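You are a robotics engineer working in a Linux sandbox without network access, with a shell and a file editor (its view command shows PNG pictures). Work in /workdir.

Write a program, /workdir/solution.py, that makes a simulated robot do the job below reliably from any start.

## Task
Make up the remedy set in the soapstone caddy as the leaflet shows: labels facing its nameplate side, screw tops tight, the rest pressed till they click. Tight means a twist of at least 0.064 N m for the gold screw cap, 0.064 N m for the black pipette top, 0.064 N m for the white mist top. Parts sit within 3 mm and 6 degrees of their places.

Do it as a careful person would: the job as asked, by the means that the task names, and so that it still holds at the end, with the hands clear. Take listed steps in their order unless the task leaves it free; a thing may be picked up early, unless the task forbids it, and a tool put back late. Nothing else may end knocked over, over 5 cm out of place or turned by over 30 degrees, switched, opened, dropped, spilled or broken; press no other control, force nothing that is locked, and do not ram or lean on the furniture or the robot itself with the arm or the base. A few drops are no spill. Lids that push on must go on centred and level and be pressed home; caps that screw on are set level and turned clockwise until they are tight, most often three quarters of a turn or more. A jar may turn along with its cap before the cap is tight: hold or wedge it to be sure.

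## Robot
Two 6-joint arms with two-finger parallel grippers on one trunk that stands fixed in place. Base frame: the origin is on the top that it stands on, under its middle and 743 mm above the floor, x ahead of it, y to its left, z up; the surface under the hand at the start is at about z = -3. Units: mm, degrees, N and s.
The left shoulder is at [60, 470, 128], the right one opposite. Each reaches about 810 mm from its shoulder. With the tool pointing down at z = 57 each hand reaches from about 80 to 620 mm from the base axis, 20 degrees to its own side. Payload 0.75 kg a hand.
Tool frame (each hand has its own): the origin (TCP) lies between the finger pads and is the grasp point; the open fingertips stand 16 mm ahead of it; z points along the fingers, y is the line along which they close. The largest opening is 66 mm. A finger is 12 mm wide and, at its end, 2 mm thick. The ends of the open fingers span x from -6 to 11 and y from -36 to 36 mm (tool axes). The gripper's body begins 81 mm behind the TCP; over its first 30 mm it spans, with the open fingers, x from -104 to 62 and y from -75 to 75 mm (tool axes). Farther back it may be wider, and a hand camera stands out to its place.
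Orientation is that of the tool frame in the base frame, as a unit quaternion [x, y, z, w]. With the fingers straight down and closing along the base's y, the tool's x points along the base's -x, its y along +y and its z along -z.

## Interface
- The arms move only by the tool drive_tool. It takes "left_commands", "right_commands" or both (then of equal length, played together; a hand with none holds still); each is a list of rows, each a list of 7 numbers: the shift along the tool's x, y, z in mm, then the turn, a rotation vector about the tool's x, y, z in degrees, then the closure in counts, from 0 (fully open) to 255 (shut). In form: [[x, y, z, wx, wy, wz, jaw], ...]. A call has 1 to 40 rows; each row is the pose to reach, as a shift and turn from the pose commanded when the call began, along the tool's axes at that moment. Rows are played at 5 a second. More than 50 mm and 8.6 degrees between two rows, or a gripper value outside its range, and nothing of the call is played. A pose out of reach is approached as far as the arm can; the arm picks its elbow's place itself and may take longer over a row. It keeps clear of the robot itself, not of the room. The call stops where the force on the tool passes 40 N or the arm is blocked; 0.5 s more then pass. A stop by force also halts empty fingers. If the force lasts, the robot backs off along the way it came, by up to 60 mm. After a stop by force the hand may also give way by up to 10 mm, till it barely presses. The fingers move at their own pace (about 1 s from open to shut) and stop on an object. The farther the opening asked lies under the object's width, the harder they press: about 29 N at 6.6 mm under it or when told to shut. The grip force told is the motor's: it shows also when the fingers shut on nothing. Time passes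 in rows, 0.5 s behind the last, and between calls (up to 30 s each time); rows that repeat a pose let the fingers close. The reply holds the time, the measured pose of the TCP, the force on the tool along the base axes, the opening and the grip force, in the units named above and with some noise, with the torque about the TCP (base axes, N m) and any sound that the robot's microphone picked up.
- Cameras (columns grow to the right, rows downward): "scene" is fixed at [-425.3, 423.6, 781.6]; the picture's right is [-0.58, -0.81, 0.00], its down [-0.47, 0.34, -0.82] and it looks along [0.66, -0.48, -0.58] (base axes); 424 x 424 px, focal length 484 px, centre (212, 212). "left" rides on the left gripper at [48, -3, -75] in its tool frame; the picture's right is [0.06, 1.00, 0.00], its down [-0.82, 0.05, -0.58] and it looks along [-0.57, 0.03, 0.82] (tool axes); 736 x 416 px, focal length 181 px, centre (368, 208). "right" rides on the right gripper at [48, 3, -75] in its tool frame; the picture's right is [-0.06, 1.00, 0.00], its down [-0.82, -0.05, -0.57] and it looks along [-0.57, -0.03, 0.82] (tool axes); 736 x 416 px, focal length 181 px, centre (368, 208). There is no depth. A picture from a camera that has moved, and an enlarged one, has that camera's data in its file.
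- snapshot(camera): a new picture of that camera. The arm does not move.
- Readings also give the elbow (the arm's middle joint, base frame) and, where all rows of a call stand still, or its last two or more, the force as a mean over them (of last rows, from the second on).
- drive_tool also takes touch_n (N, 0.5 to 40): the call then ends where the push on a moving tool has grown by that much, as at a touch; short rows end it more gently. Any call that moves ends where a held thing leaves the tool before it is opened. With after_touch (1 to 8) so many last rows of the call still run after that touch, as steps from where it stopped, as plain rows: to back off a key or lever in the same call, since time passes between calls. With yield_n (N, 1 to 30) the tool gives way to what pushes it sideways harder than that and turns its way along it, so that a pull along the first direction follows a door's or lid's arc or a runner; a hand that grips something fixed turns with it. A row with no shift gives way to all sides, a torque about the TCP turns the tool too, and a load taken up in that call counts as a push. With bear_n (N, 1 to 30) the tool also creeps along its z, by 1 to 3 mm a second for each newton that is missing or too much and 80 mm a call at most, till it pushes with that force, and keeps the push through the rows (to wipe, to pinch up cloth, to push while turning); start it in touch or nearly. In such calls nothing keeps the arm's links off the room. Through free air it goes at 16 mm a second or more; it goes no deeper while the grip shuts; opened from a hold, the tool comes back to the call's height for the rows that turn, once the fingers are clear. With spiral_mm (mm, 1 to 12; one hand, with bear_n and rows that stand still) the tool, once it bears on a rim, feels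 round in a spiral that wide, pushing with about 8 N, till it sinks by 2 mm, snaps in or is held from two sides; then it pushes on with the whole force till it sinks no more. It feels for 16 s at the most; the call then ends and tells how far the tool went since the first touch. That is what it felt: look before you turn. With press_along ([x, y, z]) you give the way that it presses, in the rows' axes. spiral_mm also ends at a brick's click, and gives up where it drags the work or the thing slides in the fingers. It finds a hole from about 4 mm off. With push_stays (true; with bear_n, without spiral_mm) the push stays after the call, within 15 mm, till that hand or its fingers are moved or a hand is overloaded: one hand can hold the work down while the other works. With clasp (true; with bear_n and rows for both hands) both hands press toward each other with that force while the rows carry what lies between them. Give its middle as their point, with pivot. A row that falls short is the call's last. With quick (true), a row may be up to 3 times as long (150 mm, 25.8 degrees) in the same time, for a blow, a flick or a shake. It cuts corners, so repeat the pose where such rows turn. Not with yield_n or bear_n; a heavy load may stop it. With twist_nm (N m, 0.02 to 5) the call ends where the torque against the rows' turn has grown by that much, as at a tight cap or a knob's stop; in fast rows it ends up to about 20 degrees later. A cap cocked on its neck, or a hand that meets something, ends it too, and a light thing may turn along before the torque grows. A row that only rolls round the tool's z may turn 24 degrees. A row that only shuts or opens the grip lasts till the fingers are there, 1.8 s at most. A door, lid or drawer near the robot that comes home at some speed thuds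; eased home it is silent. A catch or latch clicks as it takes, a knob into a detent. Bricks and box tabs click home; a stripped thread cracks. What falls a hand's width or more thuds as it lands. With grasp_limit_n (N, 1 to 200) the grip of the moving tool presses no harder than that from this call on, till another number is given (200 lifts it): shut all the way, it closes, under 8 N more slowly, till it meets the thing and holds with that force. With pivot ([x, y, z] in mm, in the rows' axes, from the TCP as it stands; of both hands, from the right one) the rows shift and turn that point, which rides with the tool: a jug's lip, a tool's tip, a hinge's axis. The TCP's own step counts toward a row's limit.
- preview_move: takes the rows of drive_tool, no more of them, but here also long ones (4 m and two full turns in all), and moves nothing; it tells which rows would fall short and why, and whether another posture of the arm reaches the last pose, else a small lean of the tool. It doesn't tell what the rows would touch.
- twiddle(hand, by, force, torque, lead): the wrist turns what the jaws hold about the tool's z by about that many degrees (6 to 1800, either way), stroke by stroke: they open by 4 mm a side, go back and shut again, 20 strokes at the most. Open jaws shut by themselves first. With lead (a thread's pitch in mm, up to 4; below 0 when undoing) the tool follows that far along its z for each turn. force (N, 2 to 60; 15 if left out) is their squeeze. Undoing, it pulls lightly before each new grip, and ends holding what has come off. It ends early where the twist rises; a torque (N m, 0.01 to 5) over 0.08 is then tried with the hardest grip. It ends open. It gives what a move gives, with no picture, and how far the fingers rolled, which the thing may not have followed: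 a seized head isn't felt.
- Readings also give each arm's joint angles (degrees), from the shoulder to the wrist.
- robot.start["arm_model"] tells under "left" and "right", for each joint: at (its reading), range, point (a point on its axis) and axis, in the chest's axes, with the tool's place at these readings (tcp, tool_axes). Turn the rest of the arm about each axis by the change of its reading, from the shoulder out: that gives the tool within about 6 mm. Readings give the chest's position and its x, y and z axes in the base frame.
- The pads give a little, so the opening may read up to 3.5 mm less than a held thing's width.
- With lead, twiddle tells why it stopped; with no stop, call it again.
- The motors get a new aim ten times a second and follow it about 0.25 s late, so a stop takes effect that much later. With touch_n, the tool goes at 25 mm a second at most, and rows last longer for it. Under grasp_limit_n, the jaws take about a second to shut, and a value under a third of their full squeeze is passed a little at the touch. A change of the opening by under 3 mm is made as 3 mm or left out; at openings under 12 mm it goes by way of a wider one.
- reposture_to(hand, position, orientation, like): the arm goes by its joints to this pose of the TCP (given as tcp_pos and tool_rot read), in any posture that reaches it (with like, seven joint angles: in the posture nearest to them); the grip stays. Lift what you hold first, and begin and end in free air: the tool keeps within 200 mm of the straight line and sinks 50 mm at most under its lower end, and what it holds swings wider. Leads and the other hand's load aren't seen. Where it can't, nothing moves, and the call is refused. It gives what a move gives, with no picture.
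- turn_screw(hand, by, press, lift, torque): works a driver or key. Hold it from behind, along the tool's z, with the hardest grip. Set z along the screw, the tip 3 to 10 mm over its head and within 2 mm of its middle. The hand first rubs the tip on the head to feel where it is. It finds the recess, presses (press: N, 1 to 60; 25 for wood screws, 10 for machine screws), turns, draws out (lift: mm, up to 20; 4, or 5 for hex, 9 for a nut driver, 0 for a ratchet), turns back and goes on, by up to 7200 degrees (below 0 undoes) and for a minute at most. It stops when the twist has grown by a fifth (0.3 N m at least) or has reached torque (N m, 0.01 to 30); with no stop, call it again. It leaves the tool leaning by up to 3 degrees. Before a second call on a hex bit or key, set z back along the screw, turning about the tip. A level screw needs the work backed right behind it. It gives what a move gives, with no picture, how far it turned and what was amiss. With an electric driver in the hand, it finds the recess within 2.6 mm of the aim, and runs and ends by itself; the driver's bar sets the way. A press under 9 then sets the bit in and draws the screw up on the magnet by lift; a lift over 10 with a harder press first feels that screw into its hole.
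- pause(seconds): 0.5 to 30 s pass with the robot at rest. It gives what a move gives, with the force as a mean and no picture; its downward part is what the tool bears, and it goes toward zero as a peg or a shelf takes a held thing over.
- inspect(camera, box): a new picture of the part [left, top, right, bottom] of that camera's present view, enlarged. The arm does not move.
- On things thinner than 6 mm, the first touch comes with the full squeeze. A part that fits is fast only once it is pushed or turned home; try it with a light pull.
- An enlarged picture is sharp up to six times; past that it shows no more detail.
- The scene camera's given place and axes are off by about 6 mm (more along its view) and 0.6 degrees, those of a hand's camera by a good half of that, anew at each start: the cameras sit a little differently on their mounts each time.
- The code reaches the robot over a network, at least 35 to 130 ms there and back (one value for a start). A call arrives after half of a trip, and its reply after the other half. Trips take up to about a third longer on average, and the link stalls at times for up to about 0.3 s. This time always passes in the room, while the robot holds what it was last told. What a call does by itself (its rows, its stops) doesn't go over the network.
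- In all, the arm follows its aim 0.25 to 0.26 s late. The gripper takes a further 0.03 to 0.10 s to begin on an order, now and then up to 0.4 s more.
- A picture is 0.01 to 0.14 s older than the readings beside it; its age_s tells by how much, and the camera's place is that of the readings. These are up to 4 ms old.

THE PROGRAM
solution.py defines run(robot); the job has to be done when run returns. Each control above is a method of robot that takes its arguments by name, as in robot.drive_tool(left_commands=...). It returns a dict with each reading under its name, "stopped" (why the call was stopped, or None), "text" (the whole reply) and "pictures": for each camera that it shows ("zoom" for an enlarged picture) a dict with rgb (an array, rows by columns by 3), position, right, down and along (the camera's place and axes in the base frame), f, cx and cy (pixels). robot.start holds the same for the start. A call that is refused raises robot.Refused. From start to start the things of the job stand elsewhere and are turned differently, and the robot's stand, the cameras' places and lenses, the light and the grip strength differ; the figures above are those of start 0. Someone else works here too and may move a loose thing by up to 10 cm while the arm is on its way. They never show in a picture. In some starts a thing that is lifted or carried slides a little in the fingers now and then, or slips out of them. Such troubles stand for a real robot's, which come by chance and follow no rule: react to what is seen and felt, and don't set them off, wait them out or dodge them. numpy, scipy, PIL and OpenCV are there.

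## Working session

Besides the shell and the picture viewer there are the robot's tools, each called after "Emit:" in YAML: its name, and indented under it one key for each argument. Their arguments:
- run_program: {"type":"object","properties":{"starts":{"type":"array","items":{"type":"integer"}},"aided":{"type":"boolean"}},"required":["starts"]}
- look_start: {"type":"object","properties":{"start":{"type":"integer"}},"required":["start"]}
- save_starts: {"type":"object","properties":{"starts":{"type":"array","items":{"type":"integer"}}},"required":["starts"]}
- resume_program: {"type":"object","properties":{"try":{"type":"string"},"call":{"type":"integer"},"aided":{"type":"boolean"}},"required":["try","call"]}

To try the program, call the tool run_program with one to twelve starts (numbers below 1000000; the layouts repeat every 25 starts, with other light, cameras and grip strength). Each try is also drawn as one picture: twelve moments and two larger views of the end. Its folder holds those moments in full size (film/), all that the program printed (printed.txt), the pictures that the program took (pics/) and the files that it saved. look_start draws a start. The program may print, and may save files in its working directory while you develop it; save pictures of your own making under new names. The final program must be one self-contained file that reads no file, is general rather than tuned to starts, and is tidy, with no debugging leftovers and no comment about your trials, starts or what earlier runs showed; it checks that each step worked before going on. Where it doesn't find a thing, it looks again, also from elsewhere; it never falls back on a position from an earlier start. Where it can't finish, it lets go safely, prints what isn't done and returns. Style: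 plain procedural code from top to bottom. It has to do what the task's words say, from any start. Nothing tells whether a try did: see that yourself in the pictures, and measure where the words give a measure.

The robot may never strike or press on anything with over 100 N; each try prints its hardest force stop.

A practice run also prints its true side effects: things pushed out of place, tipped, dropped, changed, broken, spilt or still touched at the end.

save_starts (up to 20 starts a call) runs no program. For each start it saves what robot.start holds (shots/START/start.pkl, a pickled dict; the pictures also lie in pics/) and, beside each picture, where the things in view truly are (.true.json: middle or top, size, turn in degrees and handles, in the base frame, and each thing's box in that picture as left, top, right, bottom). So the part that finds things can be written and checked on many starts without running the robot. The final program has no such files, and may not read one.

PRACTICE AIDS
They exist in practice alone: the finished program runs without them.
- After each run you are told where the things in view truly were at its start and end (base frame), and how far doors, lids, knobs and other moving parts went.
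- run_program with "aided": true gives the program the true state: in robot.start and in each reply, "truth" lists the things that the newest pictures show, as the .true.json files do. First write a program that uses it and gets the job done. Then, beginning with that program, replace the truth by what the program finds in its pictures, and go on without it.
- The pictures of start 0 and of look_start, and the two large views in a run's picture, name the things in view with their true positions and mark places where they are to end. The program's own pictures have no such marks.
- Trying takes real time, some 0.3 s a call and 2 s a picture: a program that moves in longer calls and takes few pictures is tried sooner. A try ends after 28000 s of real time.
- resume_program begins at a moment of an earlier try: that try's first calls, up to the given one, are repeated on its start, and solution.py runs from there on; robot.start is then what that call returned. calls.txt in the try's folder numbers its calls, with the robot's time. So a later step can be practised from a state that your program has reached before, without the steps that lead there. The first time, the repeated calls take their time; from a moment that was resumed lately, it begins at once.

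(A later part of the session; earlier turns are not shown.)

Emit:
run_program:
  starts: [100,101,102,103,104,105,106,107,108,109,110,111]
  aided: true

```text
start 100: the program ran to its end; ended at 55 s after 110 calls; force stops 0; side effects: none; picture: runs/010_start100/film.png
truly, at the start (base frame, mm): soapstone caddy middle [305.0, -83.0, 14.0], turned -90.0 degrees; blue square bottle middle [352.0, 285.0, 38.0], turned -92.0 degrees; green square bottle middle [378.0, 3.0, 30.0], turned 69.0 degrees; red square bottle middle [117.0, -126.0, 30.0], turned -32.0 degrees; open balm tin middle [270.0, 218.0, 17.0], turned -92.0 degrees; roller ball insert middle [206.0, -470.0, 4.0], turned -138.0 degrees; gold screw cap middle [202.0, -173.0, 9.0], turned 33.0 degrees; black pipette top middle [291.0, -421.0, 17.0], turned -84.0 degrees; white mist top middle [345.0, -363.0, 56.0], turned -90.0 degrees; red dust cap middle [192.0, -111.0, 10.0], turned 55.0 degrees; orange tin lid middle [537.0, -417.0, 3.0], turned 119.0 degrees; bottle board middle [310.0, 216.0, 1.0], turned -92.0 degrees; leaflet middle [559.0, -119.0, 129.0], turned -76.0 degrees; cap holder middle [303.0, -363.0, 28.0], turned -90.0 degrees; purple cloth middle [533.0, 321.0, 15.0], its own corners [[562.0, 361.0, -1.0], [602.0, 238.0, -3.0], [521.0, 346.0, 37.0], [491.0, 421.0, -3.0]], 27% lying open
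truly, at the end (base frame, mm): soapstone caddy middle [305.0, -83.0, 14.0], turned -90.0 degrees; blue square bottle middle [352.0, 285.0, 38.0], turned -92.0 degrees; green square bottle middle [378.0, 3.0, 30.0], turned 69.0 degrees; red square bottle middle [117.0, -126.0, 30.0], turned -32.0 degrees; open balm tin middle [270.0, 218.0, 17.0], turned -92.0 degrees; roller ball insert middle [206.0, -470.0, 4.0], turned -138.0 degrees; gold screw cap middle [202.0, -173.0, 9.0], turned 33.0 degrees; black pipette top middle [291.0, -421.0, 17.0], turned -84.0 degrees; white mist top middle [345.0, -363.0, 56.0], turned -90.0 degrees; red dust cap middle [192.0, -111.0, 10.0], turned 55.0 degrees; orange tin lid middle [537.0, -417.0, 3.0], turned 119.0 degrees; yellow t-shirt middle [306.0, 462.0, 31.0], its own corners (two of the hem, then the upper outer ends) [[245.0, 460.0, -2.0], [303.0, 465.0, -2.0], [339.0, 369.0, -2.0], [263.0, 533.0, -2.0]], the middle of its top edge [389.0, 448.0, -2.0], 19% lying open; cap holder middle [303.0, -363.0, 28.0], turned -90.0 degrees; bottle board middle [310.0, 216.0, 1.0], turned -92.0 degrees; purple cloth middle [533.0, 321.0, 15.0], its own corners [[562.0, 361.0, -1.0], [602.0, 238.0, -3.0], [521.0, 346.0, 37.0], [491.0, 421.0, -3.0]], 27% lying open

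start 101: the program ran to its end; ended at 54 s after 99 calls; force stops 0; side effects: none; picture: runs/010_start101/film.png
truly, at the start (base frame, mm): soapstone caddy middle [321.0, -105.0, 14.0], turned -92.0 degrees; blue square bottle middle [395.0, 239.0, 38.0], turned -92.0 degrees; green square bottle middle [515.0, 189.0, 30.0], turned -135.0 degrees; red square bottle middle [318.0, 239.0, 38.0], turned 161.0 degrees; open balm tin middle [313.0, 171.0, 17.0], turned -92.0 degrees; roller ball insert middle [340.0, -530.0, 4.0], turned -100.0 degrees; gold screw cap middle [545.0, -493.0, 9.0], turned -54.0 degrees; black pipette top middle [440.0, -217.0, 13.0], turned -158.0 degrees; white mist top middle [398.0, -374.0, 56.0], turned -90.0 degrees; red dust cap middle [361.0, -484.0, 18.0], turned -96.0 degrees; orange tin lid middle [300.0, -410.0, 11.0], turned -136.0 degrees; yellow t-shirt middle [349.0, 451.0, 31.0], its own corners (two of the hem, then the upper outer ends) [[288.0, 448.0, -2.0], [345.0, 454.0, -2.0], [383.0, 358.0, -2.0], [305.0, 521.0, -2.0]], the middle of its top edge [432.0, 437.0, -2.0], 19% lying open; purple cloth middle [577.0, 312.0, 15.0], its own corners [[607.0, 352.0, -1.0], [647.0, 230.0, -3.0], [565.0, 336.0, 37.0], [535.0, 412.0, -3.0]], 27% lying open; cap holder middle [356.0, -375.0, 28.0], turned -90.0 degrees; bottle board middle [353.0, 170.0, 1.0], turned -92.0 degrees
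truly, at the end (base frame, mm): soapstone caddy middle [321.0, -105.0, 14.0], turned -92.0 degrees; blue square bottle middle [395.0, 239.0, 38.0], turned -92.0 degrees; green square bottle middle [515.0, 189.0, 30.0], turned -135.0 degrees; red square bottle middle [318.0, 239.0, 38.0], turned 161.0 degrees; open balm tin middle [313.0, 171.0, 17.0], turned -92.0 degrees; roller ball insert middle [340.0, -530.0, 4.0], turned -100.0 degrees; gold screw cap middle [545.0, -493.0, 9.0], turned -54.0 degrees; black pipette top middle [440.0, -217.0, 13.0], turned -158.0 degrees; white mist top middle [398.0, -374.0, 56.0], turned -90.0 degrees; red dust cap middle [361.0, -484.0, 18.0], turned -96.0 degrees; orange tin lid middle [300.0, -410.0, 11.0], turned -136.0 degrees; yellow t-shirt middle [349.0, 451.0, 31.0], its own corners (two of the hem, then the upper outer ends) [[288.0, 448.0, -2.0], [345.0, 454.0, -2.0], [383.0, 358.0, -2.0], [305.0, 521.0, -2.0]], the middle of its top edge [432.0, 437.0, -2.0], 19% lying open; cap holder middle [356.0, -375.0, 28.0], turned -90.0 degrees; bottle board middle [353.0, 170.0, 1.0], turned -92.0 degrees; purple cloth middle [577.0, 312.0, 15.0], its own corners [[607.0, 352.0, -1.0], [647.0, 230.0, -3.0], [565.0, 336.0, 37.0], [535.0, 412.0, -3.0]], 27% lying open

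start 102: the program ran to its end; ended at 54 s after 104 calls; force stops 0; side effects: none; picture: runs/010_start102/film.png
truly, at the start (base frame, mm): soapstone caddy middle [299.0, -76.0, 12.0], turned -71.0 degrees; blue square bottle middle [350.0, 281.0, 36.0], turned -91.0 degrees; green square bottle middle [312.0, 127.0, 36.0], turned -105.0 degrees; red square bottle middle [269.0, 271.0, 36.0], turned 57.0 degrees; open balm tin middle [268.0, 213.0, 15.0], turned -91.0 degrees; roller ball insert middle [164.0, -346.0, 2.0], turned -104.0 degrees; gold screw cap middle [271.0, -262.0, 15.0], turned -161.0 degrees; black pipette top middle [244.0, -511.0, 11.0], turned -129.0 degrees; white mist top middle [313.0, -352.0, 54.0], turned -94.0 degrees; red dust cap middle [497.0, -345.0, 8.0], turned 61.0 degrees; orange tin lid middle [64.0, -172.0, 1.0], turned -31.0 degrees; leaflet middle [529.0, -45.0, 127.0], turned -97.0 degrees; bottle board middle [308.0, 212.0, -1.0], turned -91.0 degrees; cap holder middle [271.0, -349.0, 26.0], turned -94.0 degrees; purple cloth middle [540.0, 321.0, 13.0], its own corners [[572.0, 358.0, -3.0], [604.0, 234.0, -5.0], [530.0, 346.0, 35.0], [505.0, 423.0, -5.0]], 27% lying open; yellow t-shirt middle [322.0, 475.0, 29.0], its own corners (two of the hem, then the upper outer ends) [[261.0, 476.0, -4.0], [319.0, 478.0, -4.0], [350.0, 380.0, -4.0], [283.0, 548.0, -4.0]], the middle of its top edge [404.0, 455.0, -4.0], 19% lying open
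truly, at the end (base frame, mm): soapstone caddy middle [299.0, -76.0, 12.0], turned -71.0 degrees; blue square bottle middle [350.0, 281.0, 36.0], turned -91.0 degrees; green square bottle middle [312.0, 127.0, 36.0], turned -105.0 degrees; red square bottle middle [269.0, 271.0, 36.0], turned 57.0 degrees; open balm tin middle [268.0, 213.0, 15.0], turned -91.0 degrees; roller ball insert middle [164.0, -346.0, 2.0], turned -104.0 degrees; gold screw cap middle [271.0, -262.0, 15.0], turned -161.0 degrees; black pipette top middle [244.0, -511.0, 11.0], turned -129.0 degrees; white mist top middle [313.0, -352.0, 54.0], turned -94.0 degrees; red dust cap middle [497.0, -345.0, 8.0], turned 61.0 degrees; orange tin lid middle [64.0, -172.0, 1.0], turned -31.0 degrees; yellow t-shirt middle [322.0, 475.0, 29.0], its own corners (two of the hem, then the upper outer ends) [[261.0, 476.0, -4.0], [319.0, 478.0, -4.0], [350.0, 380.0, -4.0], [283.0, 548.0, -4.0]], the middle of its top edge [404.0, 455.0, -4.0], 19% lying open; cap holder middle [271.0, -349.0, 26.0], turned -94.0 degrees; bottle board middle [308.0, 212.0, -1.0], turned -91.0 degrees; purple cloth middle [540.0, 321.0, 13.0], its own corners [[572.0, 358.0, -3.0], [604.0, 234.0, -5.0], [530.0, 346.0, 35.0], [505.0, 423.0, -5.0]], 27% lying open
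stopped (right hand): the arm was blocked (upper arm on something outside); the commanded pose is now the measured one

start 103: the program ran to its end; ended at 56 s after 119 calls; force stops 0; side effects: none; picture: runs/010_start103/film.png
truly, at the start (base frame, mm): soapstone caddy middle [371.0, -3.0, 16.0], turned -88.0 degrees; blue square bottle middle [375.0, 343.0, 40.0], turned -82.0 degrees; green square bottle middle [368.0, 197.0, 40.0], turned 50.0 degrees; red square bottle middle [478.0, 241.0, 14.0], turned 162.0 degrees; open balm tin middle [306.0, 262.0, 19.0], turned -82.0 degrees; roller ball insert middle [249.0, -352.0, 6.0], turned 174.0 degrees; gold screw cap middle [218.0, -52.0, 11.0], turned 99.0 degrees; black pipette top middle [287.0, -156.0, 11.0], turned -108.0 degrees; white mist top middle [408.0, -305.0, 58.0], turned -87.0 degrees; red dust cap middle [340.0, -207.0, 20.0], turned -129.0 degrees; orange tin lid middle [469.0, -492.0, 5.0], turned -128.0 degrees; bottle board middle [346.0, 268.0, 3.0], turned -82.0 degrees; cap holder middle [366.0, -307.0, 30.0], turned -87.0 degrees; leaflet middle [596.0, -16.0, 131.0], turned -86.0 degrees; purple cloth middle [558.0, 389.0, 17.0], its own corners [[586.0, 430.0, 1.0], [632.0, 309.0, -1.0], [545.0, 412.0, 39.0], [511.0, 486.0, -1.0]], 27% lying open
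truly, at the end (base frame, mm): soapstone caddy middle [371.0, -3.0, 16.0], turned -88.0 degrees; blue square bottle middle [375.0, 343.0, 40.0], turned -82.0 degrees; green square bottle middle [368.0, 197.0, 40.0], turned 50.0 degrees; red square bottle middle [478.0, 241.0, 14.0], turned 162.0 degrees; open balm tin middle [306.0, 262.0, 19.0], turned -82.0 degrees; roller ball insert middle [249.0, -352.0, 6.0], turned 174.0 degrees; gold screw cap middle [218.0, -52.0, 11.0], turned 99.0 degrees; black pipette top middle [287.0, -156.0, 11.0], turned -108.0 degrees; white mist top middle [408.0, -305.0, 58.0], turned -87.0 degrees; red dust cap middle [340.0, -207.0, 20.0], turned -129.0 degrees; orange tin lid middle [469.0, -492.0, 5.0], turned -128.0 degrees; yellow t-shirt middle [324.0, 517.0, 33.0], its own corners (two of the hem, then the upper outer ends) [[263.0, 511.0, 0.0], [320.0, 520.0, 0.0], [362.0, 426.0, 0.0], [277.0, 585.0, 0.0]], the middle of its top edge [408.0, 507.0, 0.0], 19% lying open; bottle board middle [346.0, 268.0, 3.0], turned -82.0 degrees; cap holder middle [366.0, -307.0, 30.0], turned -87.0 degrees; purple cloth middle [558.0, 389.0, 17.0], its own corners [[586.0, 430.0, 1.0], [632.0, 309.0, -1.0], [545.0, 412.0, 39.0], [511.0, 486.0, -1.0]], 27% lying open
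stopped (right hand): the arm was blocked (upper arm on something outside); the commanded pose is now the measured one

start 104: the program ran to its end; ended at 59 s after 112 calls; force stops 0; side effects: none; picture: runs/010_start104/film.png
truly, at the start (base frame, mm): soapstone caddy middle [366.0, -79.0, 10.0], turned -82.0 degrees; blue square bottle middle [390.0, 295.0, 34.0], turned -79.0 degrees; green square bottle middle [420.0, 358.0, 26.0], turned -74.0 degrees; red square bottle middle [444.0, 72.0, 8.0], turned -77.0 degrees; open balm tin middle [324.0, 211.0, 13.0], turned -79.0 degrees; roller ball insert middle [259.0, -193.0, 1.0], turned 130.0 degrees; gold screw cap middle [153.0, -116.0, 5.0], turned 57.0 degrees; black pipette top middle [460.0, -486.0, 5.0], turned -141.0 degrees; white mist top middle [408.0, -344.0, 52.0], turned -87.0 degrees; red dust cap middle [255.0, -509.0, 6.0], turned 153.0 degrees; orange tin lid middle [250.0, -113.0, -1.0], turned 149.0 degrees; bottle board middle [364.0, 219.0, -3.0], turned -79.0 degrees; cap holder middle [366.0, -347.0, 24.0], turned -87.0 degrees; leaflet middle [614.0, -53.0, 126.0], turned -96.0 degrees; purple cloth middle [568.0, 338.0, 11.0], its own corners [[597.0, 378.0, -5.0], [640.0, 257.0, -6.0], [556.0, 362.0, 33.0], [524.0, 437.0, -7.0]], 27% lying open; yellow t-shirt middle [338.0, 473.0, 27.0], its own corners (two of the hem, then the upper outer ends) [[277.0, 469.0, -5.0], [334.0, 476.0, -6.0], [374.0, 380.0, -6.0], [293.0, 542.0, -6.0]], the middle of its top edge [421.0, 460.0, -6.0], 19% lying open
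truly, at the end (base frame, mm): soapstone caddy middle [320.0, -51.0, 10.0], turned -83.0 degrees; blue square bottle middle [390.0, 295.0, 34.0], turned -79.0 degrees; green square bottle middle [420.0, 358.0, 26.0], turned -74.0 degrees; red square bottle middle [444.0, 72.0, 8.0], turned -77.0 degrees; open balm tin middle [324.0, 211.0, 13.0], turned -79.0 degrees; roller ball insert middle [259.0, -193.0, 1.0], turned 130.0 degrees; gold screw cap middle [153.0, -116.0, 5.0], turned 57.0 degrees; black pipette top middle [460.0, -486.0, 5.0], turned -141.0 degrees; white mist top middle [408.0, -344.0, 52.0], turned -87.0 degrees; red dust cap middle [255.0, -509.0, 6.0], turned 153.0 degrees; orange tin lid middle [250.0, -113.0, -1.0], turned 149.0 degrees; yellow t-shirt middle [338.0, 473.0, 27.0], its own corners (two of the hem, then the upper outer ends) [[277.0, 469.0, -5.0], [334.0, 476.0, -6.0], [374.0, 380.0, -6.0], [293.0, 542.0, -6.0]], the middle of its top edge [421.0, 460.0, -6.0], 19% lying open; cap holder middle [366.0, -347.0, 24.0], turned -87.0 degrees; bottle board middle [364.0, 219.0, -3.0], turned -79.0 degrees; purple cloth middle [568.0, 338.0, 11.0], its own corners [[597.0, 378.0, -5.0], [640.0, 257.0, -6.0], [556.0, 362.0, 33.0], [524.0, 437.0, -7.0]], 27% lying open

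start 105: the program ran to its end; ended at 62 s after 109 calls; force stops 0; side effects: none; picture: runs/010_start105/film.png
truly, at the start (base frame, mm): soapstone caddy middle [349.0, -56.0, 15.0], turned -93.0 degrees; blue square bottle middle [382.0, 287.0, 39.0], turned -92.0 degrees; green square bottle middle [465.0, 271.0, 31.0], turned 88.0 degrees; red square bottle middle [446.0, -70.0, 31.0], turned 113.0 degrees; open balm tin middle [300.0, 220.0, 18.0], turned -92.0 degrees; roller ball insert middle [396.0, -525.0, 5.0], turned -114.0 degrees; gold screw cap middle [514.0, -375.0, 10.0], turned -66.0 degrees; black pipette top middle [247.0, -420.0, 14.0], turned -44.0 degrees; white mist top middle [397.0, -351.0, 57.0], turned -88.0 degrees; red dust cap middle [449.0, -188.0, 11.0], turned -18.0 degrees; orange tin lid middle [269.0, -298.0, 11.0], turned -14.0 degrees; cap holder middle [355.0, -352.0, 29.0], turned -88.0 degrees; bottle board middle [339.0, 219.0, 2.0], turned -92.0 degrees; leaflet middle [605.0, -29.0, 130.0], turned -85.0 degrees; purple cloth middle [558.0, 340.0, 16.0], its own corners [[587.0, 381.0, 0.0], [631.0, 259.0, -2.0], [546.0, 364.0, 38.0], [513.0, 438.0, -2.0]], 27% lying open
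truly, at the end (base frame, mm): soapstone caddy middle [349.0, -56.0, 15.0], turned -93.0 degrees; blue square bottle middle [382.0, 287.0, 39.0], turned -92.0 degrees; green square bottle middle [465.0, 271.0, 31.0], turned 88.0 degrees; red square bottle middle [446.0, -70.0, 31.0], turned 113.0 degrees; open balm tin middle [300.0, 220.0, 18.0], turned -92.0 degrees; roller ball insert middle [396.0, -525.0, 5.0], turned -114.0 degrees; gold screw cap middle [514.0, -375.0, 10.0], turned -66.0 degrees; black pipette top middle [247.0, -420.0, 14.0], turned -44.0 degrees; white mist top middle [397.0, -351.0, 57.0], turned -88.0 degrees; red dust cap middle [449.0, -188.0, 11.0], turned -18.0 degrees; orange tin lid middle [269.0, -298.0, 11.0], turned -14.0 degrees; yellow t-shirt middle [327.0, 472.0, 32.0], its own corners (two of the hem, then the upper outer ends) [[266.0, 468.0, -1.0], [323.0, 475.0, -1.0], [363.0, 380.0, -1.0], [281.0, 541.0, -1.0]], the middle of its top edge [410.0, 461.0, -1.0], 19% lying open; cap holder middle [355.0, -352.0, 29.0], turned -88.0 degrees; bottle board middle [339.0, 219.0, 2.0], turned -92.0 degrees; purple cloth middle [558.0, 340.0, 16.0], its own corners [[587.0, 381.0, 0.0], [631.0, 259.0, -2.0], [546.0, 364.0, 38.0], [513.0, 438.0, -2.0]], 27% lying open

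start 106: the program ran to its end; ended at 56 s after 121 calls; force stops 0; side effects: none; picture: runs/010_start106/film.png
truly, at the start (base frame, mm): soapstone caddy middle [337.0, -99.0, 12.0], turned -78.0 degrees; blue square bottle middle [328.0, 271.0, 37.0], turned -82.0 degrees; green square bottle middle [345.0, 55.0, 27.0], turned 81.0 degrees; red square bottle middle [273.0, 337.0, 29.0], turned -131.0 degrees; open balm tin middle [258.0, 191.0, 15.0], turned -82.0 degrees; roller ball insert middle [187.0, -243.0, 3.0], turned 98.0 degrees; gold screw cap middle [348.0, -442.0, 16.0], turned 44.0 degrees; black pipette top middle [256.0, -168.0, 8.0], turned 1.0 degrees; white mist top middle [377.0, -358.0, 54.0], turned -86.0 degrees; red dust cap middle [308.0, -297.0, 16.0], turned -52.0 degrees; orange tin lid middle [203.0, -146.0, 1.0], turned 75.0 degrees; cap holder middle [335.0, -361.0, 26.0], turned -86.0 degrees; leaflet middle [558.0, -37.0, 128.0], turned -93.0 degrees; bottle board middle [298.0, 196.0, -1.0], turned -82.0 degrees
truly, at the end (base frame, mm): soapstone caddy middle [337.0, -99.0, 12.0], turned -78.0 degrees; blue square bottle middle [328.0, 271.0, 37.0], turned -82.0 degrees; green square bottle middle [345.0, 55.0, 27.0], turned 81.0 degrees; red square bottle middle [273.0, 337.0, 29.0], turned -131.0 degrees; open balm tin middle [258.0, 191.0, 15.0], turned -82.0 degrees; roller ball insert middle [187.0, -243.0, 3.0], turned 98.0 degrees; gold screw cap middle [348.0, -442.0, 16.0], turned 44.0 degrees; black pipette top middle [256.0, -168.0, 8.0], turned 1.0 degrees; white mist top middle [377.0, -358.0, 54.0], turned -86.0 degrees; red dust cap middle [308.0, -297.0, 16.0], turned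 -52.0 degrees; orange tin lid middle [203.0, -146.0, 1.0], turned 75.0 degrees; yellow t-shirt middle [274.0, 462.0, 30.0], its own corners (two of the hem, then the upper outer ends) [[214.0, 455.0, -3.0], [270.0, 464.0, -3.0], [315.0, 371.0, -4.0], [226.0, 529.0, -4.0]], the middle of its top edge [358.0, 453.0, -3.0], 19% lying open; cap holder middle [335.0, -361.0, 26.0], turned -86.0 degrees; bottle board middle [298.0, 196.0, -1.0], turned -82.0 degrees; purple cloth middle [511.0, 339.0, 13.0], its own corners [[538.0, 380.0, -2.0], [587.0, 261.0, -4.0], [498.0, 362.0, 36.0], [462.0, 435.0, -4.0]], 27% lying open

start 107: the program ran to its end; ended at 58 s after 112 calls; force stops 0; side effects: none; picture: runs/010_start107/film.png
truly, at the start (base frame, mm): soapstone caddy middle [312.0, -54.0, 12.0], turned -89.0 degrees; blue square bottle middle [347.0, 283.0, 36.0], turned -84.0 degrees; green square bottle middle [393.0, 35.0, 28.0], turned 46.0 degrees; red square bottle middle [428.0, -80.0, 28.0], turned -72.0 degrees; open balm tin middle [274.0, 206.0, 15.0], turned -84.0 degrees; roller ball insert middle [395.0, -205.0, 2.0], turned -14.0 degrees; gold screw cap middle [372.0, -417.0, 15.0], turned 56.0 degrees; black pipette top middle [209.0, -461.0, 12.0], turned -76.0 degrees; white mist top middle [396.0, -363.0, 54.0], turned -87.0 degrees; red dust cap middle [369.0, -226.0, 7.0], turned 3.0 degrees; leaflet middle [578.0, -31.0, 127.0], turned -81.0 degrees; bottle board middle [314.0, 210.0, -1.0], turned -84.0 degrees; cap holder middle [354.0, -365.0, 26.0], turned -87.0 degrees; purple cloth middle [527.0, 346.0, 12.0], its own corners [[555.0, 387.0, -3.0], [601.0, 267.0, -5.0], [514.0, 370.0, 35.0], [480.0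, 444.0, -5.0]], 27% lying open
truly, at the end (base frame, mm): soapstone caddy middle [312.0, -54.0, 12.0], turned -89.0 degrees; blue square bottle middle [347.0, 283.0, 36.0], turned -84.0 degrees; green square bottle middle [393.0, 35.0, 28.0], turned 46.0 degrees; red square bottle middle [428.0, -80.0, 28.0], turned -72.0 degrees; open balm tin middle [274.0, 206.0, 15.0], turned -84.0 degrees; roller ball insert middle [395.0, -205.0, 2.0], turned -14.0 degrees; gold screw cap middle [372.0, -417.0, 15.0], turned 56.0 degrees; black pipette top middle [209.0, -461.0, 12.0], turned -76.0 degrees; white mist top middle [396.0, -363.0, 54.0], turned -87.0 degrees; red dust cap middle [369.0, -226.0, 7.0], turned 3.0 degrees; orange tin lid middle [89.0, -164.0, 1.0], turned -171.0 degrees; cap holder middle [354.0, -365.0, 26.0], turned -87.0 degrees; bottle board middle [314.0, 210.0, -1.0], turned -84.0 degrees; purple cloth middle [527.0, 346.0, 12.0], its own corners [[555.0, 387.0, -3.0], [601.0, 267.0, -5.0], [514.0, 370.0, 35.0], [480.0, 444.0, -5.0]], 27% lying open

start 108: the program ran to its end; ended at 54 s after 111 calls; force stops 0; side effects: none; picture: runs/010_start108/film.png
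truly, at the start (base frame, mm): soapstone caddy middle [362.0, -47.0, 8.0], turned -103.0 degrees; blue square bottle middle [341.0, 303.0, 32.0], turned -73.0 degrees; green square bottle middle [345.0, 148.0, 32.0], turned -14.0 degrees; red square bottle middle [433.0, 325.0, 6.0], turned 108.0 degrees; open balm tin middle [284.0, 213.0, 11.0], turned -73.0 degrees; roller ball insert middle [324.0, -416.0, 6.0], turned 117.0 degrees; gold screw cap middle [470.0, -194.0, 3.0], turned -115.0 degrees; black pipette top middle [209.0, -115.0, 7.0], turned 175.0 degrees; white mist top middle [420.0, -315.0, 50.0], turned -75.0 degrees; red dust cap middle [197.0, -276.0, 4.0], turned 137.0 degrees; orange tin lid middle [402.0, -431.0, 5.0], turned -25.0 degrees; bottle board middle [323.0, 224.0, -5.0], turned -73.0 degrees; leaflet middle [569.0, -29.0, 123.0], turned -84.0 degrees; cap holder middle [379.0, -326.0, 22.0], turned -75.0 degrees; purple cloth middle [515.0, 384.0, 8.0], its own corners [[541.0, 427.0, -7.0], [595.0, 310.0, -9.0], [492.0, 404.0, 34.0], [463.0, 479.0, -9.0]], 27% lying open
truly, at the end (base frame, mm): soapstone caddy middle [362.0, -47.0, 8.0], turned -103.0 degrees; blue square bottle middle [341.0, 303.0, 32.0], turned -73.0 degrees; green square bottle middle [345.0, 148.0, 32.0], turned -14.0 degrees; red square bottle middle [433.0, 325.0, 6.0], turned 108.0 degrees; open balm tin middle [284.0, 213.0, 11.0], turned -73.0 degrees; roller ball insert middle [324.0, -416.0, 6.0], turned 117.0 degrees; gold screw cap middle [470.0, -194.0, 3.0], turned -115.0 degrees; black pipette top middle [209.0, -115.0, 7.0], turned 175.0 degrees; white mist top middle [420.0, -315.0, 50.0], turned -75.0 degrees; red dust cap middle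 [197.0, -276.0, 4.0], turned 137.0 degrees; orange tin lid middle [402.0, -431.0, 5.0], turned -25.0 degrees; yellow t-shirt middle [274.0, 497.0, 25.0], its own corners (two of the hem, then the upper outer ends) [[213.0, 487.0, -8.0], [270.0, 499.0, -8.0], [318.0, 408.0, -8.0], [222.0, 562.0, -8.0]], the middle of its top edge [358.0, 492.0, -8.0], 19% lying open; cap holder middle [379.0, -326.0, 22.0], turned -75.0 degrees; bottle board middle [323.0, 224.0, -5.0], turned -73.0 degrees; purple cloth middle [515.0, 384.0, 8.0], its own corners [[541.0, 427.0, -7.0], [595.0, 310.0, -9.0], [492.0, 404.0, 34.0], [463.0, 479.0, -9.0]], 27% lying open; linen towel middle [-122.0, -634.0, 223.0], its own corners [[17.0, -605.0, 85.0], [-256.0, -641.0, 88.0], [-254.0, -664.0, 137.0], [18.0, -630.0, 140.0]], 7% lying open

start 109: the program ran to its end; ended at 60 s after 106 calls; force stops 0; side effects: none; picture: runs/010_start109/film.png
truly, at the start (base frame, mm): soapstone caddy middle [310.0, -79.0, 15.0], turned -110.0 degrees; blue square bottle middle [347.0, 294.0, 40.0], turned -83.0 degrees; green square bottle middle [316.0, 155.0, 40.0], turned 157.0 degrees; red square bottle middle [183.0, 268.0, 13.0], turned 114.0 degrees; open balm tin middle [277.0, 215.0, 18.0], turned -83.0 degrees; roller ball insert middle [306.0, -518.0, 6.0], turned -13.0 degrees; gold screw cap middle [358.0, -537.0, 11.0], turned -81.0 degrees; black pipette top middle [301.0, -295.0, 31.0], turned 102.0 degrees; white mist top middle [394.0, -341.0, 57.0], turned -89.0 degrees; red dust cap middle [232.0, -440.0, 11.0], turned 95.0 degrees; orange tin lid middle [314.0, -277.0, 12.0], turned -89.0 degrees; yellow t-shirt middle [294.0, 480.0, 33.0],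 its own corners (two of the hem, then the upper outer ends) [[233.0, 473.0, 0.0], [290.0, 482.0, 0.0], [333.0, 389.0, -1.0], [246.0, 547.0, -1.0]], the middle of its top edge [378.0, 470.0, 0.0], 19% lying open; cap holder middle [352.0, -342.0, 29.0], turned -89.0 degrees; purple cloth middle [529.0, 354.0, 16.0], its own corners [[557.0, 395.0, 1.0], [604.0, 275.0, -1.0], [516.0, 377.0, 39.0], [482.0, 451.0, -1.0]], 27% lying open; bottle board middle [317.0, 220.0, 2.0], turned -83.0 degrees
truly, at the end (base frame, mm): soapstone caddy middle [310.0, -79.0, 15.0], turned -110.0 degrees; blue square bottle middle [347.0, 294.0, 40.0], turned -83.0 degrees; green square bottle middle [316.0, 155.0, 40.0], turned 157.0 degrees; red square bottle middle [183.0, 268.0, 13.0], turned 114.0 degrees; open balm tin middle [277.0, 215.0, 18.0], turned -83.0 degrees; roller ball insert middle [306.0, -518.0, 6.0], turned -13.0 degrees; gold screw cap middle [358.0, -537.0, 11.0], turned -81.0 degrees; black pipette top middle [301.0, -295.0, 31.0], turned 102.0 degrees; white mist top middle [394.0, -341.0, 57.0], turned -89.0 degrees; red dust cap middle [232.0, -440.0, 11.0], turned 95.0 degrees; orange tin lid middle [314.0, -277.0, 12.0], turned -89.0 degrees; yellow t-shirt middle [294.0, 480.0, 33.0], its own corners (two of the hem, then the upper outer ends) [[233.0, 473.0, 0.0], [290.0, 482.0, 0.0], [333.0, 389.0, -1.0], [246.0, 547.0, -1.0]], the middle of its top edge [378.0, 470.0, 0.0], 19% lying open; cap holder middle [352.0, -342.0, 29.0], turned -89.0 degrees; bottle board middle [317.0, 220.0, 2.0], turned -83.0 degrees; purple cloth middle [529.0, 354.0, 16.0], its own corners [[557.0, 395.0, 1.0], [604.0, 275.0, -1.0], [516.0, 377.0, 39.0], [482.0, 451.0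, -1.0]], 27% lying open; linen towel middle [-165.0, -627.0, 231.0], its own corners [[-23.0, -606.0, 93.0], [-298.0, -626.0, 96.0], [-298.0, -649.0, 145.0], [-24.0, -631.0, 148.0]], 7% lying open

start 110: the program ran to its end; ended at 64 s after 115 calls; force stops 0; side effects: none; picture: runs/010_start110/film.png
truly, at the start (base frame, mm): soapstone caddy middle [301.0, -110.0, 10.0], turned -89.0 degrees; blue square bottle middle [348.0, 229.0, 35.0], turned -90.0 degrees; green square bottle middle [463.0, 112.0, 27.0], turned -160.0 degrees; red square bottle middle [431.0, -13.0, 27.0], turned 169.0 degrees; open balm tin middle [269.0, 158.0, 13.0], turned -90.0 degrees; roller ball insert middle [411.0, -270.0, 1.0], turned 24.0 degrees; gold screw cap middle [205.0, -144.0, 6.0], turned -65.0 degrees; black pipette top middle [427.0, -418.0, 6.0], turned 59.0 degrees; white mist top middle [355.0, -401.0, 52.0], turned -90.0 degrees; red dust cap middle [215.0, -251.0, 6.0], turned 133.0 degrees; orange tin lid middle [268.0, -571.0, -1.0], turned 88.0 degrees; yellow t-shirt middle [305.0, 424.0, 28.0], its own corners (two of the hem, then the upper outer ends) [[244.0, 421.0, -5.0], [301.0, 426.0, -5.0], [340.0, 331.0, -6.0], [261.0, 494.0, -6.0]], the middle of its top edge [388.0, 410.0, -5.0], 19% lying open; cap holder middle [313.0, -402.0, 24.0], turned -90.0 degrees; purple cloth middle [533.0, 286.0, 11.0], its own corners [[563.0, 326.0, -4.0], [604.0, 203.0, -6.0], [522.0, 310.0, 34.0], [491.0, 385.0, -6.0]], 27% lying open; leaflet middle [568.0, -150.0, 126.0], turned -90.0 degrees; bottle board middle [309.0, 158.0, -3.0], turned -90.0 degrees
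truly, at the end (base frame, mm): soapstone caddy middle [271.0, -105.0, 10.0], turned -90.0 degrees; blue square bottle middle [348.0, 229.0, 35.0], turned -90.0 degrees; green square bottle middle [463.0, 112.0, 27.0], turned -160.0 degrees; red square bottle middle [431.0, -13.0, 27.0], turned 169.0 degrees; open balm tin middle [269.0, 158.0, 13.0], turned -90.0 degrees; roller ball insert middle [411.0, -270.0, 1.0], turned 24.0 degrees; gold screw cap middle [205.0, -144.0, 6.0], turned -65.0 degrees; black pipette top middle [427.0, -418.0, 6.0], turned 59.0 degrees; white mist top middle [355.0, -401.0, 52.0], turned -90.0 degrees; red dust cap middle [215.0, -251.0, 6.0], turned 133.0 degrees; orange tin lid middle [268.0, -571.0, -1.0], turned 88.0 degrees; yellow t-shirt middle [305.0, 424.0, 28.0], its own corners (two of the hem, then the upper outer ends) [[244.0, 421.0, -5.0], [301.0, 426.0, -5.0], [340.0, 331.0, -6.0], [261.0, 494.0, -6.0]], the middle of its top edge [388.0, 410.0, -5.0], 19% lying open; cap holder middle [313.0, -402.0, 24.0], turned -90.0 degrees; bottle board middle [309.0, 158.0, -3.0], turned -90.0 degrees; purple cloth middle [533.0, 286.0, 11.0], its own corners [[563.0, 326.0, -4.0], [604.0, 203.0, -6.0], [522.0, 310.0, 34.0], [491.0, 385.0, -6.0]], 27% lying open

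start 111: the program ran to its end; ended at 55 s after 106 calls; force stops 0; side effects: none; picture: runs/010_start111/film.png
truly, at the start (base frame, mm): soapstone caddy middle [284.0, -56.0, 13.0], turned -98.0 degrees; blue square bottle middle [354.0, 316.0, 38.0], turned -93.0 degrees; green square bottle middle [285.0, 409.0, 16.0], turned 154.0 degrees; red square bottle middle [422.0, 200.0, 11.0], turned 126.0 degrees; open balm tin middle [270.0, 250.0, 16.0], turned -93.0 degrees; roller ball insert middle [483.0, -329.0, 4.0], turned -51.0 degrees; gold screw cap middle [516.0, -358.0, 9.0], turned 137.0 degrees; black pipette top middle [221.0, -418.0, 9.0], turned 120.0 degrees; white mist top middle [375.0, -324.0, 55.0], turned -88.0 degrees; red dust cap middle [385.0, -45.0, 9.0], turned 119.0 degrees; orange tin lid middle [209.0, -259.0, 2.0], turned 111.0 degrees; cap holder middle [333.0, -326.0, 27.0], turned -88.0 degrees; leaflet middle [598.0, -54.0, 129.0], turned -85.0 degrees; bottle board middle [310.0, 248.0, 0.0], turned -93.0 degrees; purple cloth middle [531.0, 368.0, 14.0], its own corners [[559.0, 409.0, -1.0], [604.0, 288.0, -3.0], [518.0, 392.0, 37.0], [485.0, 466.0, -3.0]], 27% lying open
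truly, at the end (base frame, mm): soapstone caddy middle [284.0, -56.0, 13.0], turned -98.0 degrees; blue square bottle middle [354.0, 316.0, 38.0], turned -93.0 degrees; red square bottle middle [422.0, 200.0, 11.0], turned 126.0 degrees; open balm tin middle [270.0, 250.0, 16.0], turned -93.0 degrees; roller ball insert middle [483.0, -329.0, 4.0], turned -51.0 degrees; gold screw cap middle [516.0, -358.0, 9.0], turned 137.0 degrees; black pipette top middle [221.0, -418.0, 9.0], turned 120.0 degrees; white mist top middle [375.0, -324.0, 55.0], turned -88.0 degrees; red dust cap middle [385.0, -45.0, 9.0], turned 119.0 degrees; orange tin lid middle [209.0, -259.0, 2.0], turned 111.0 degrees; yellow t-shirt middle [298.0, 499.0, 30.0], its own corners (two of the hem, then the upper outer ends) [[237.0, 494.0, -2.0], [294.0, 502.0, -2.0], [335.0, 407.0, -3.0], [252.0, 567.0, -3.0]], the middle of its top edge [382.0, 488.0, -2.0], 19% lying open; cap holder middle [333.0, -326.0, 27.0], turned -88.0 degrees; bottle board middle [310.0, 248.0, 0.0], turned -93.0 degrees; purple cloth middle [531.0, 368.0, 14.0], its own corners [[559.0, 409.0, -1.0], [604.0, 288.0, -3.0], [518.0, 392.0, 37.0], [485.0, 466.0, -3.0]], 27% lying open
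```

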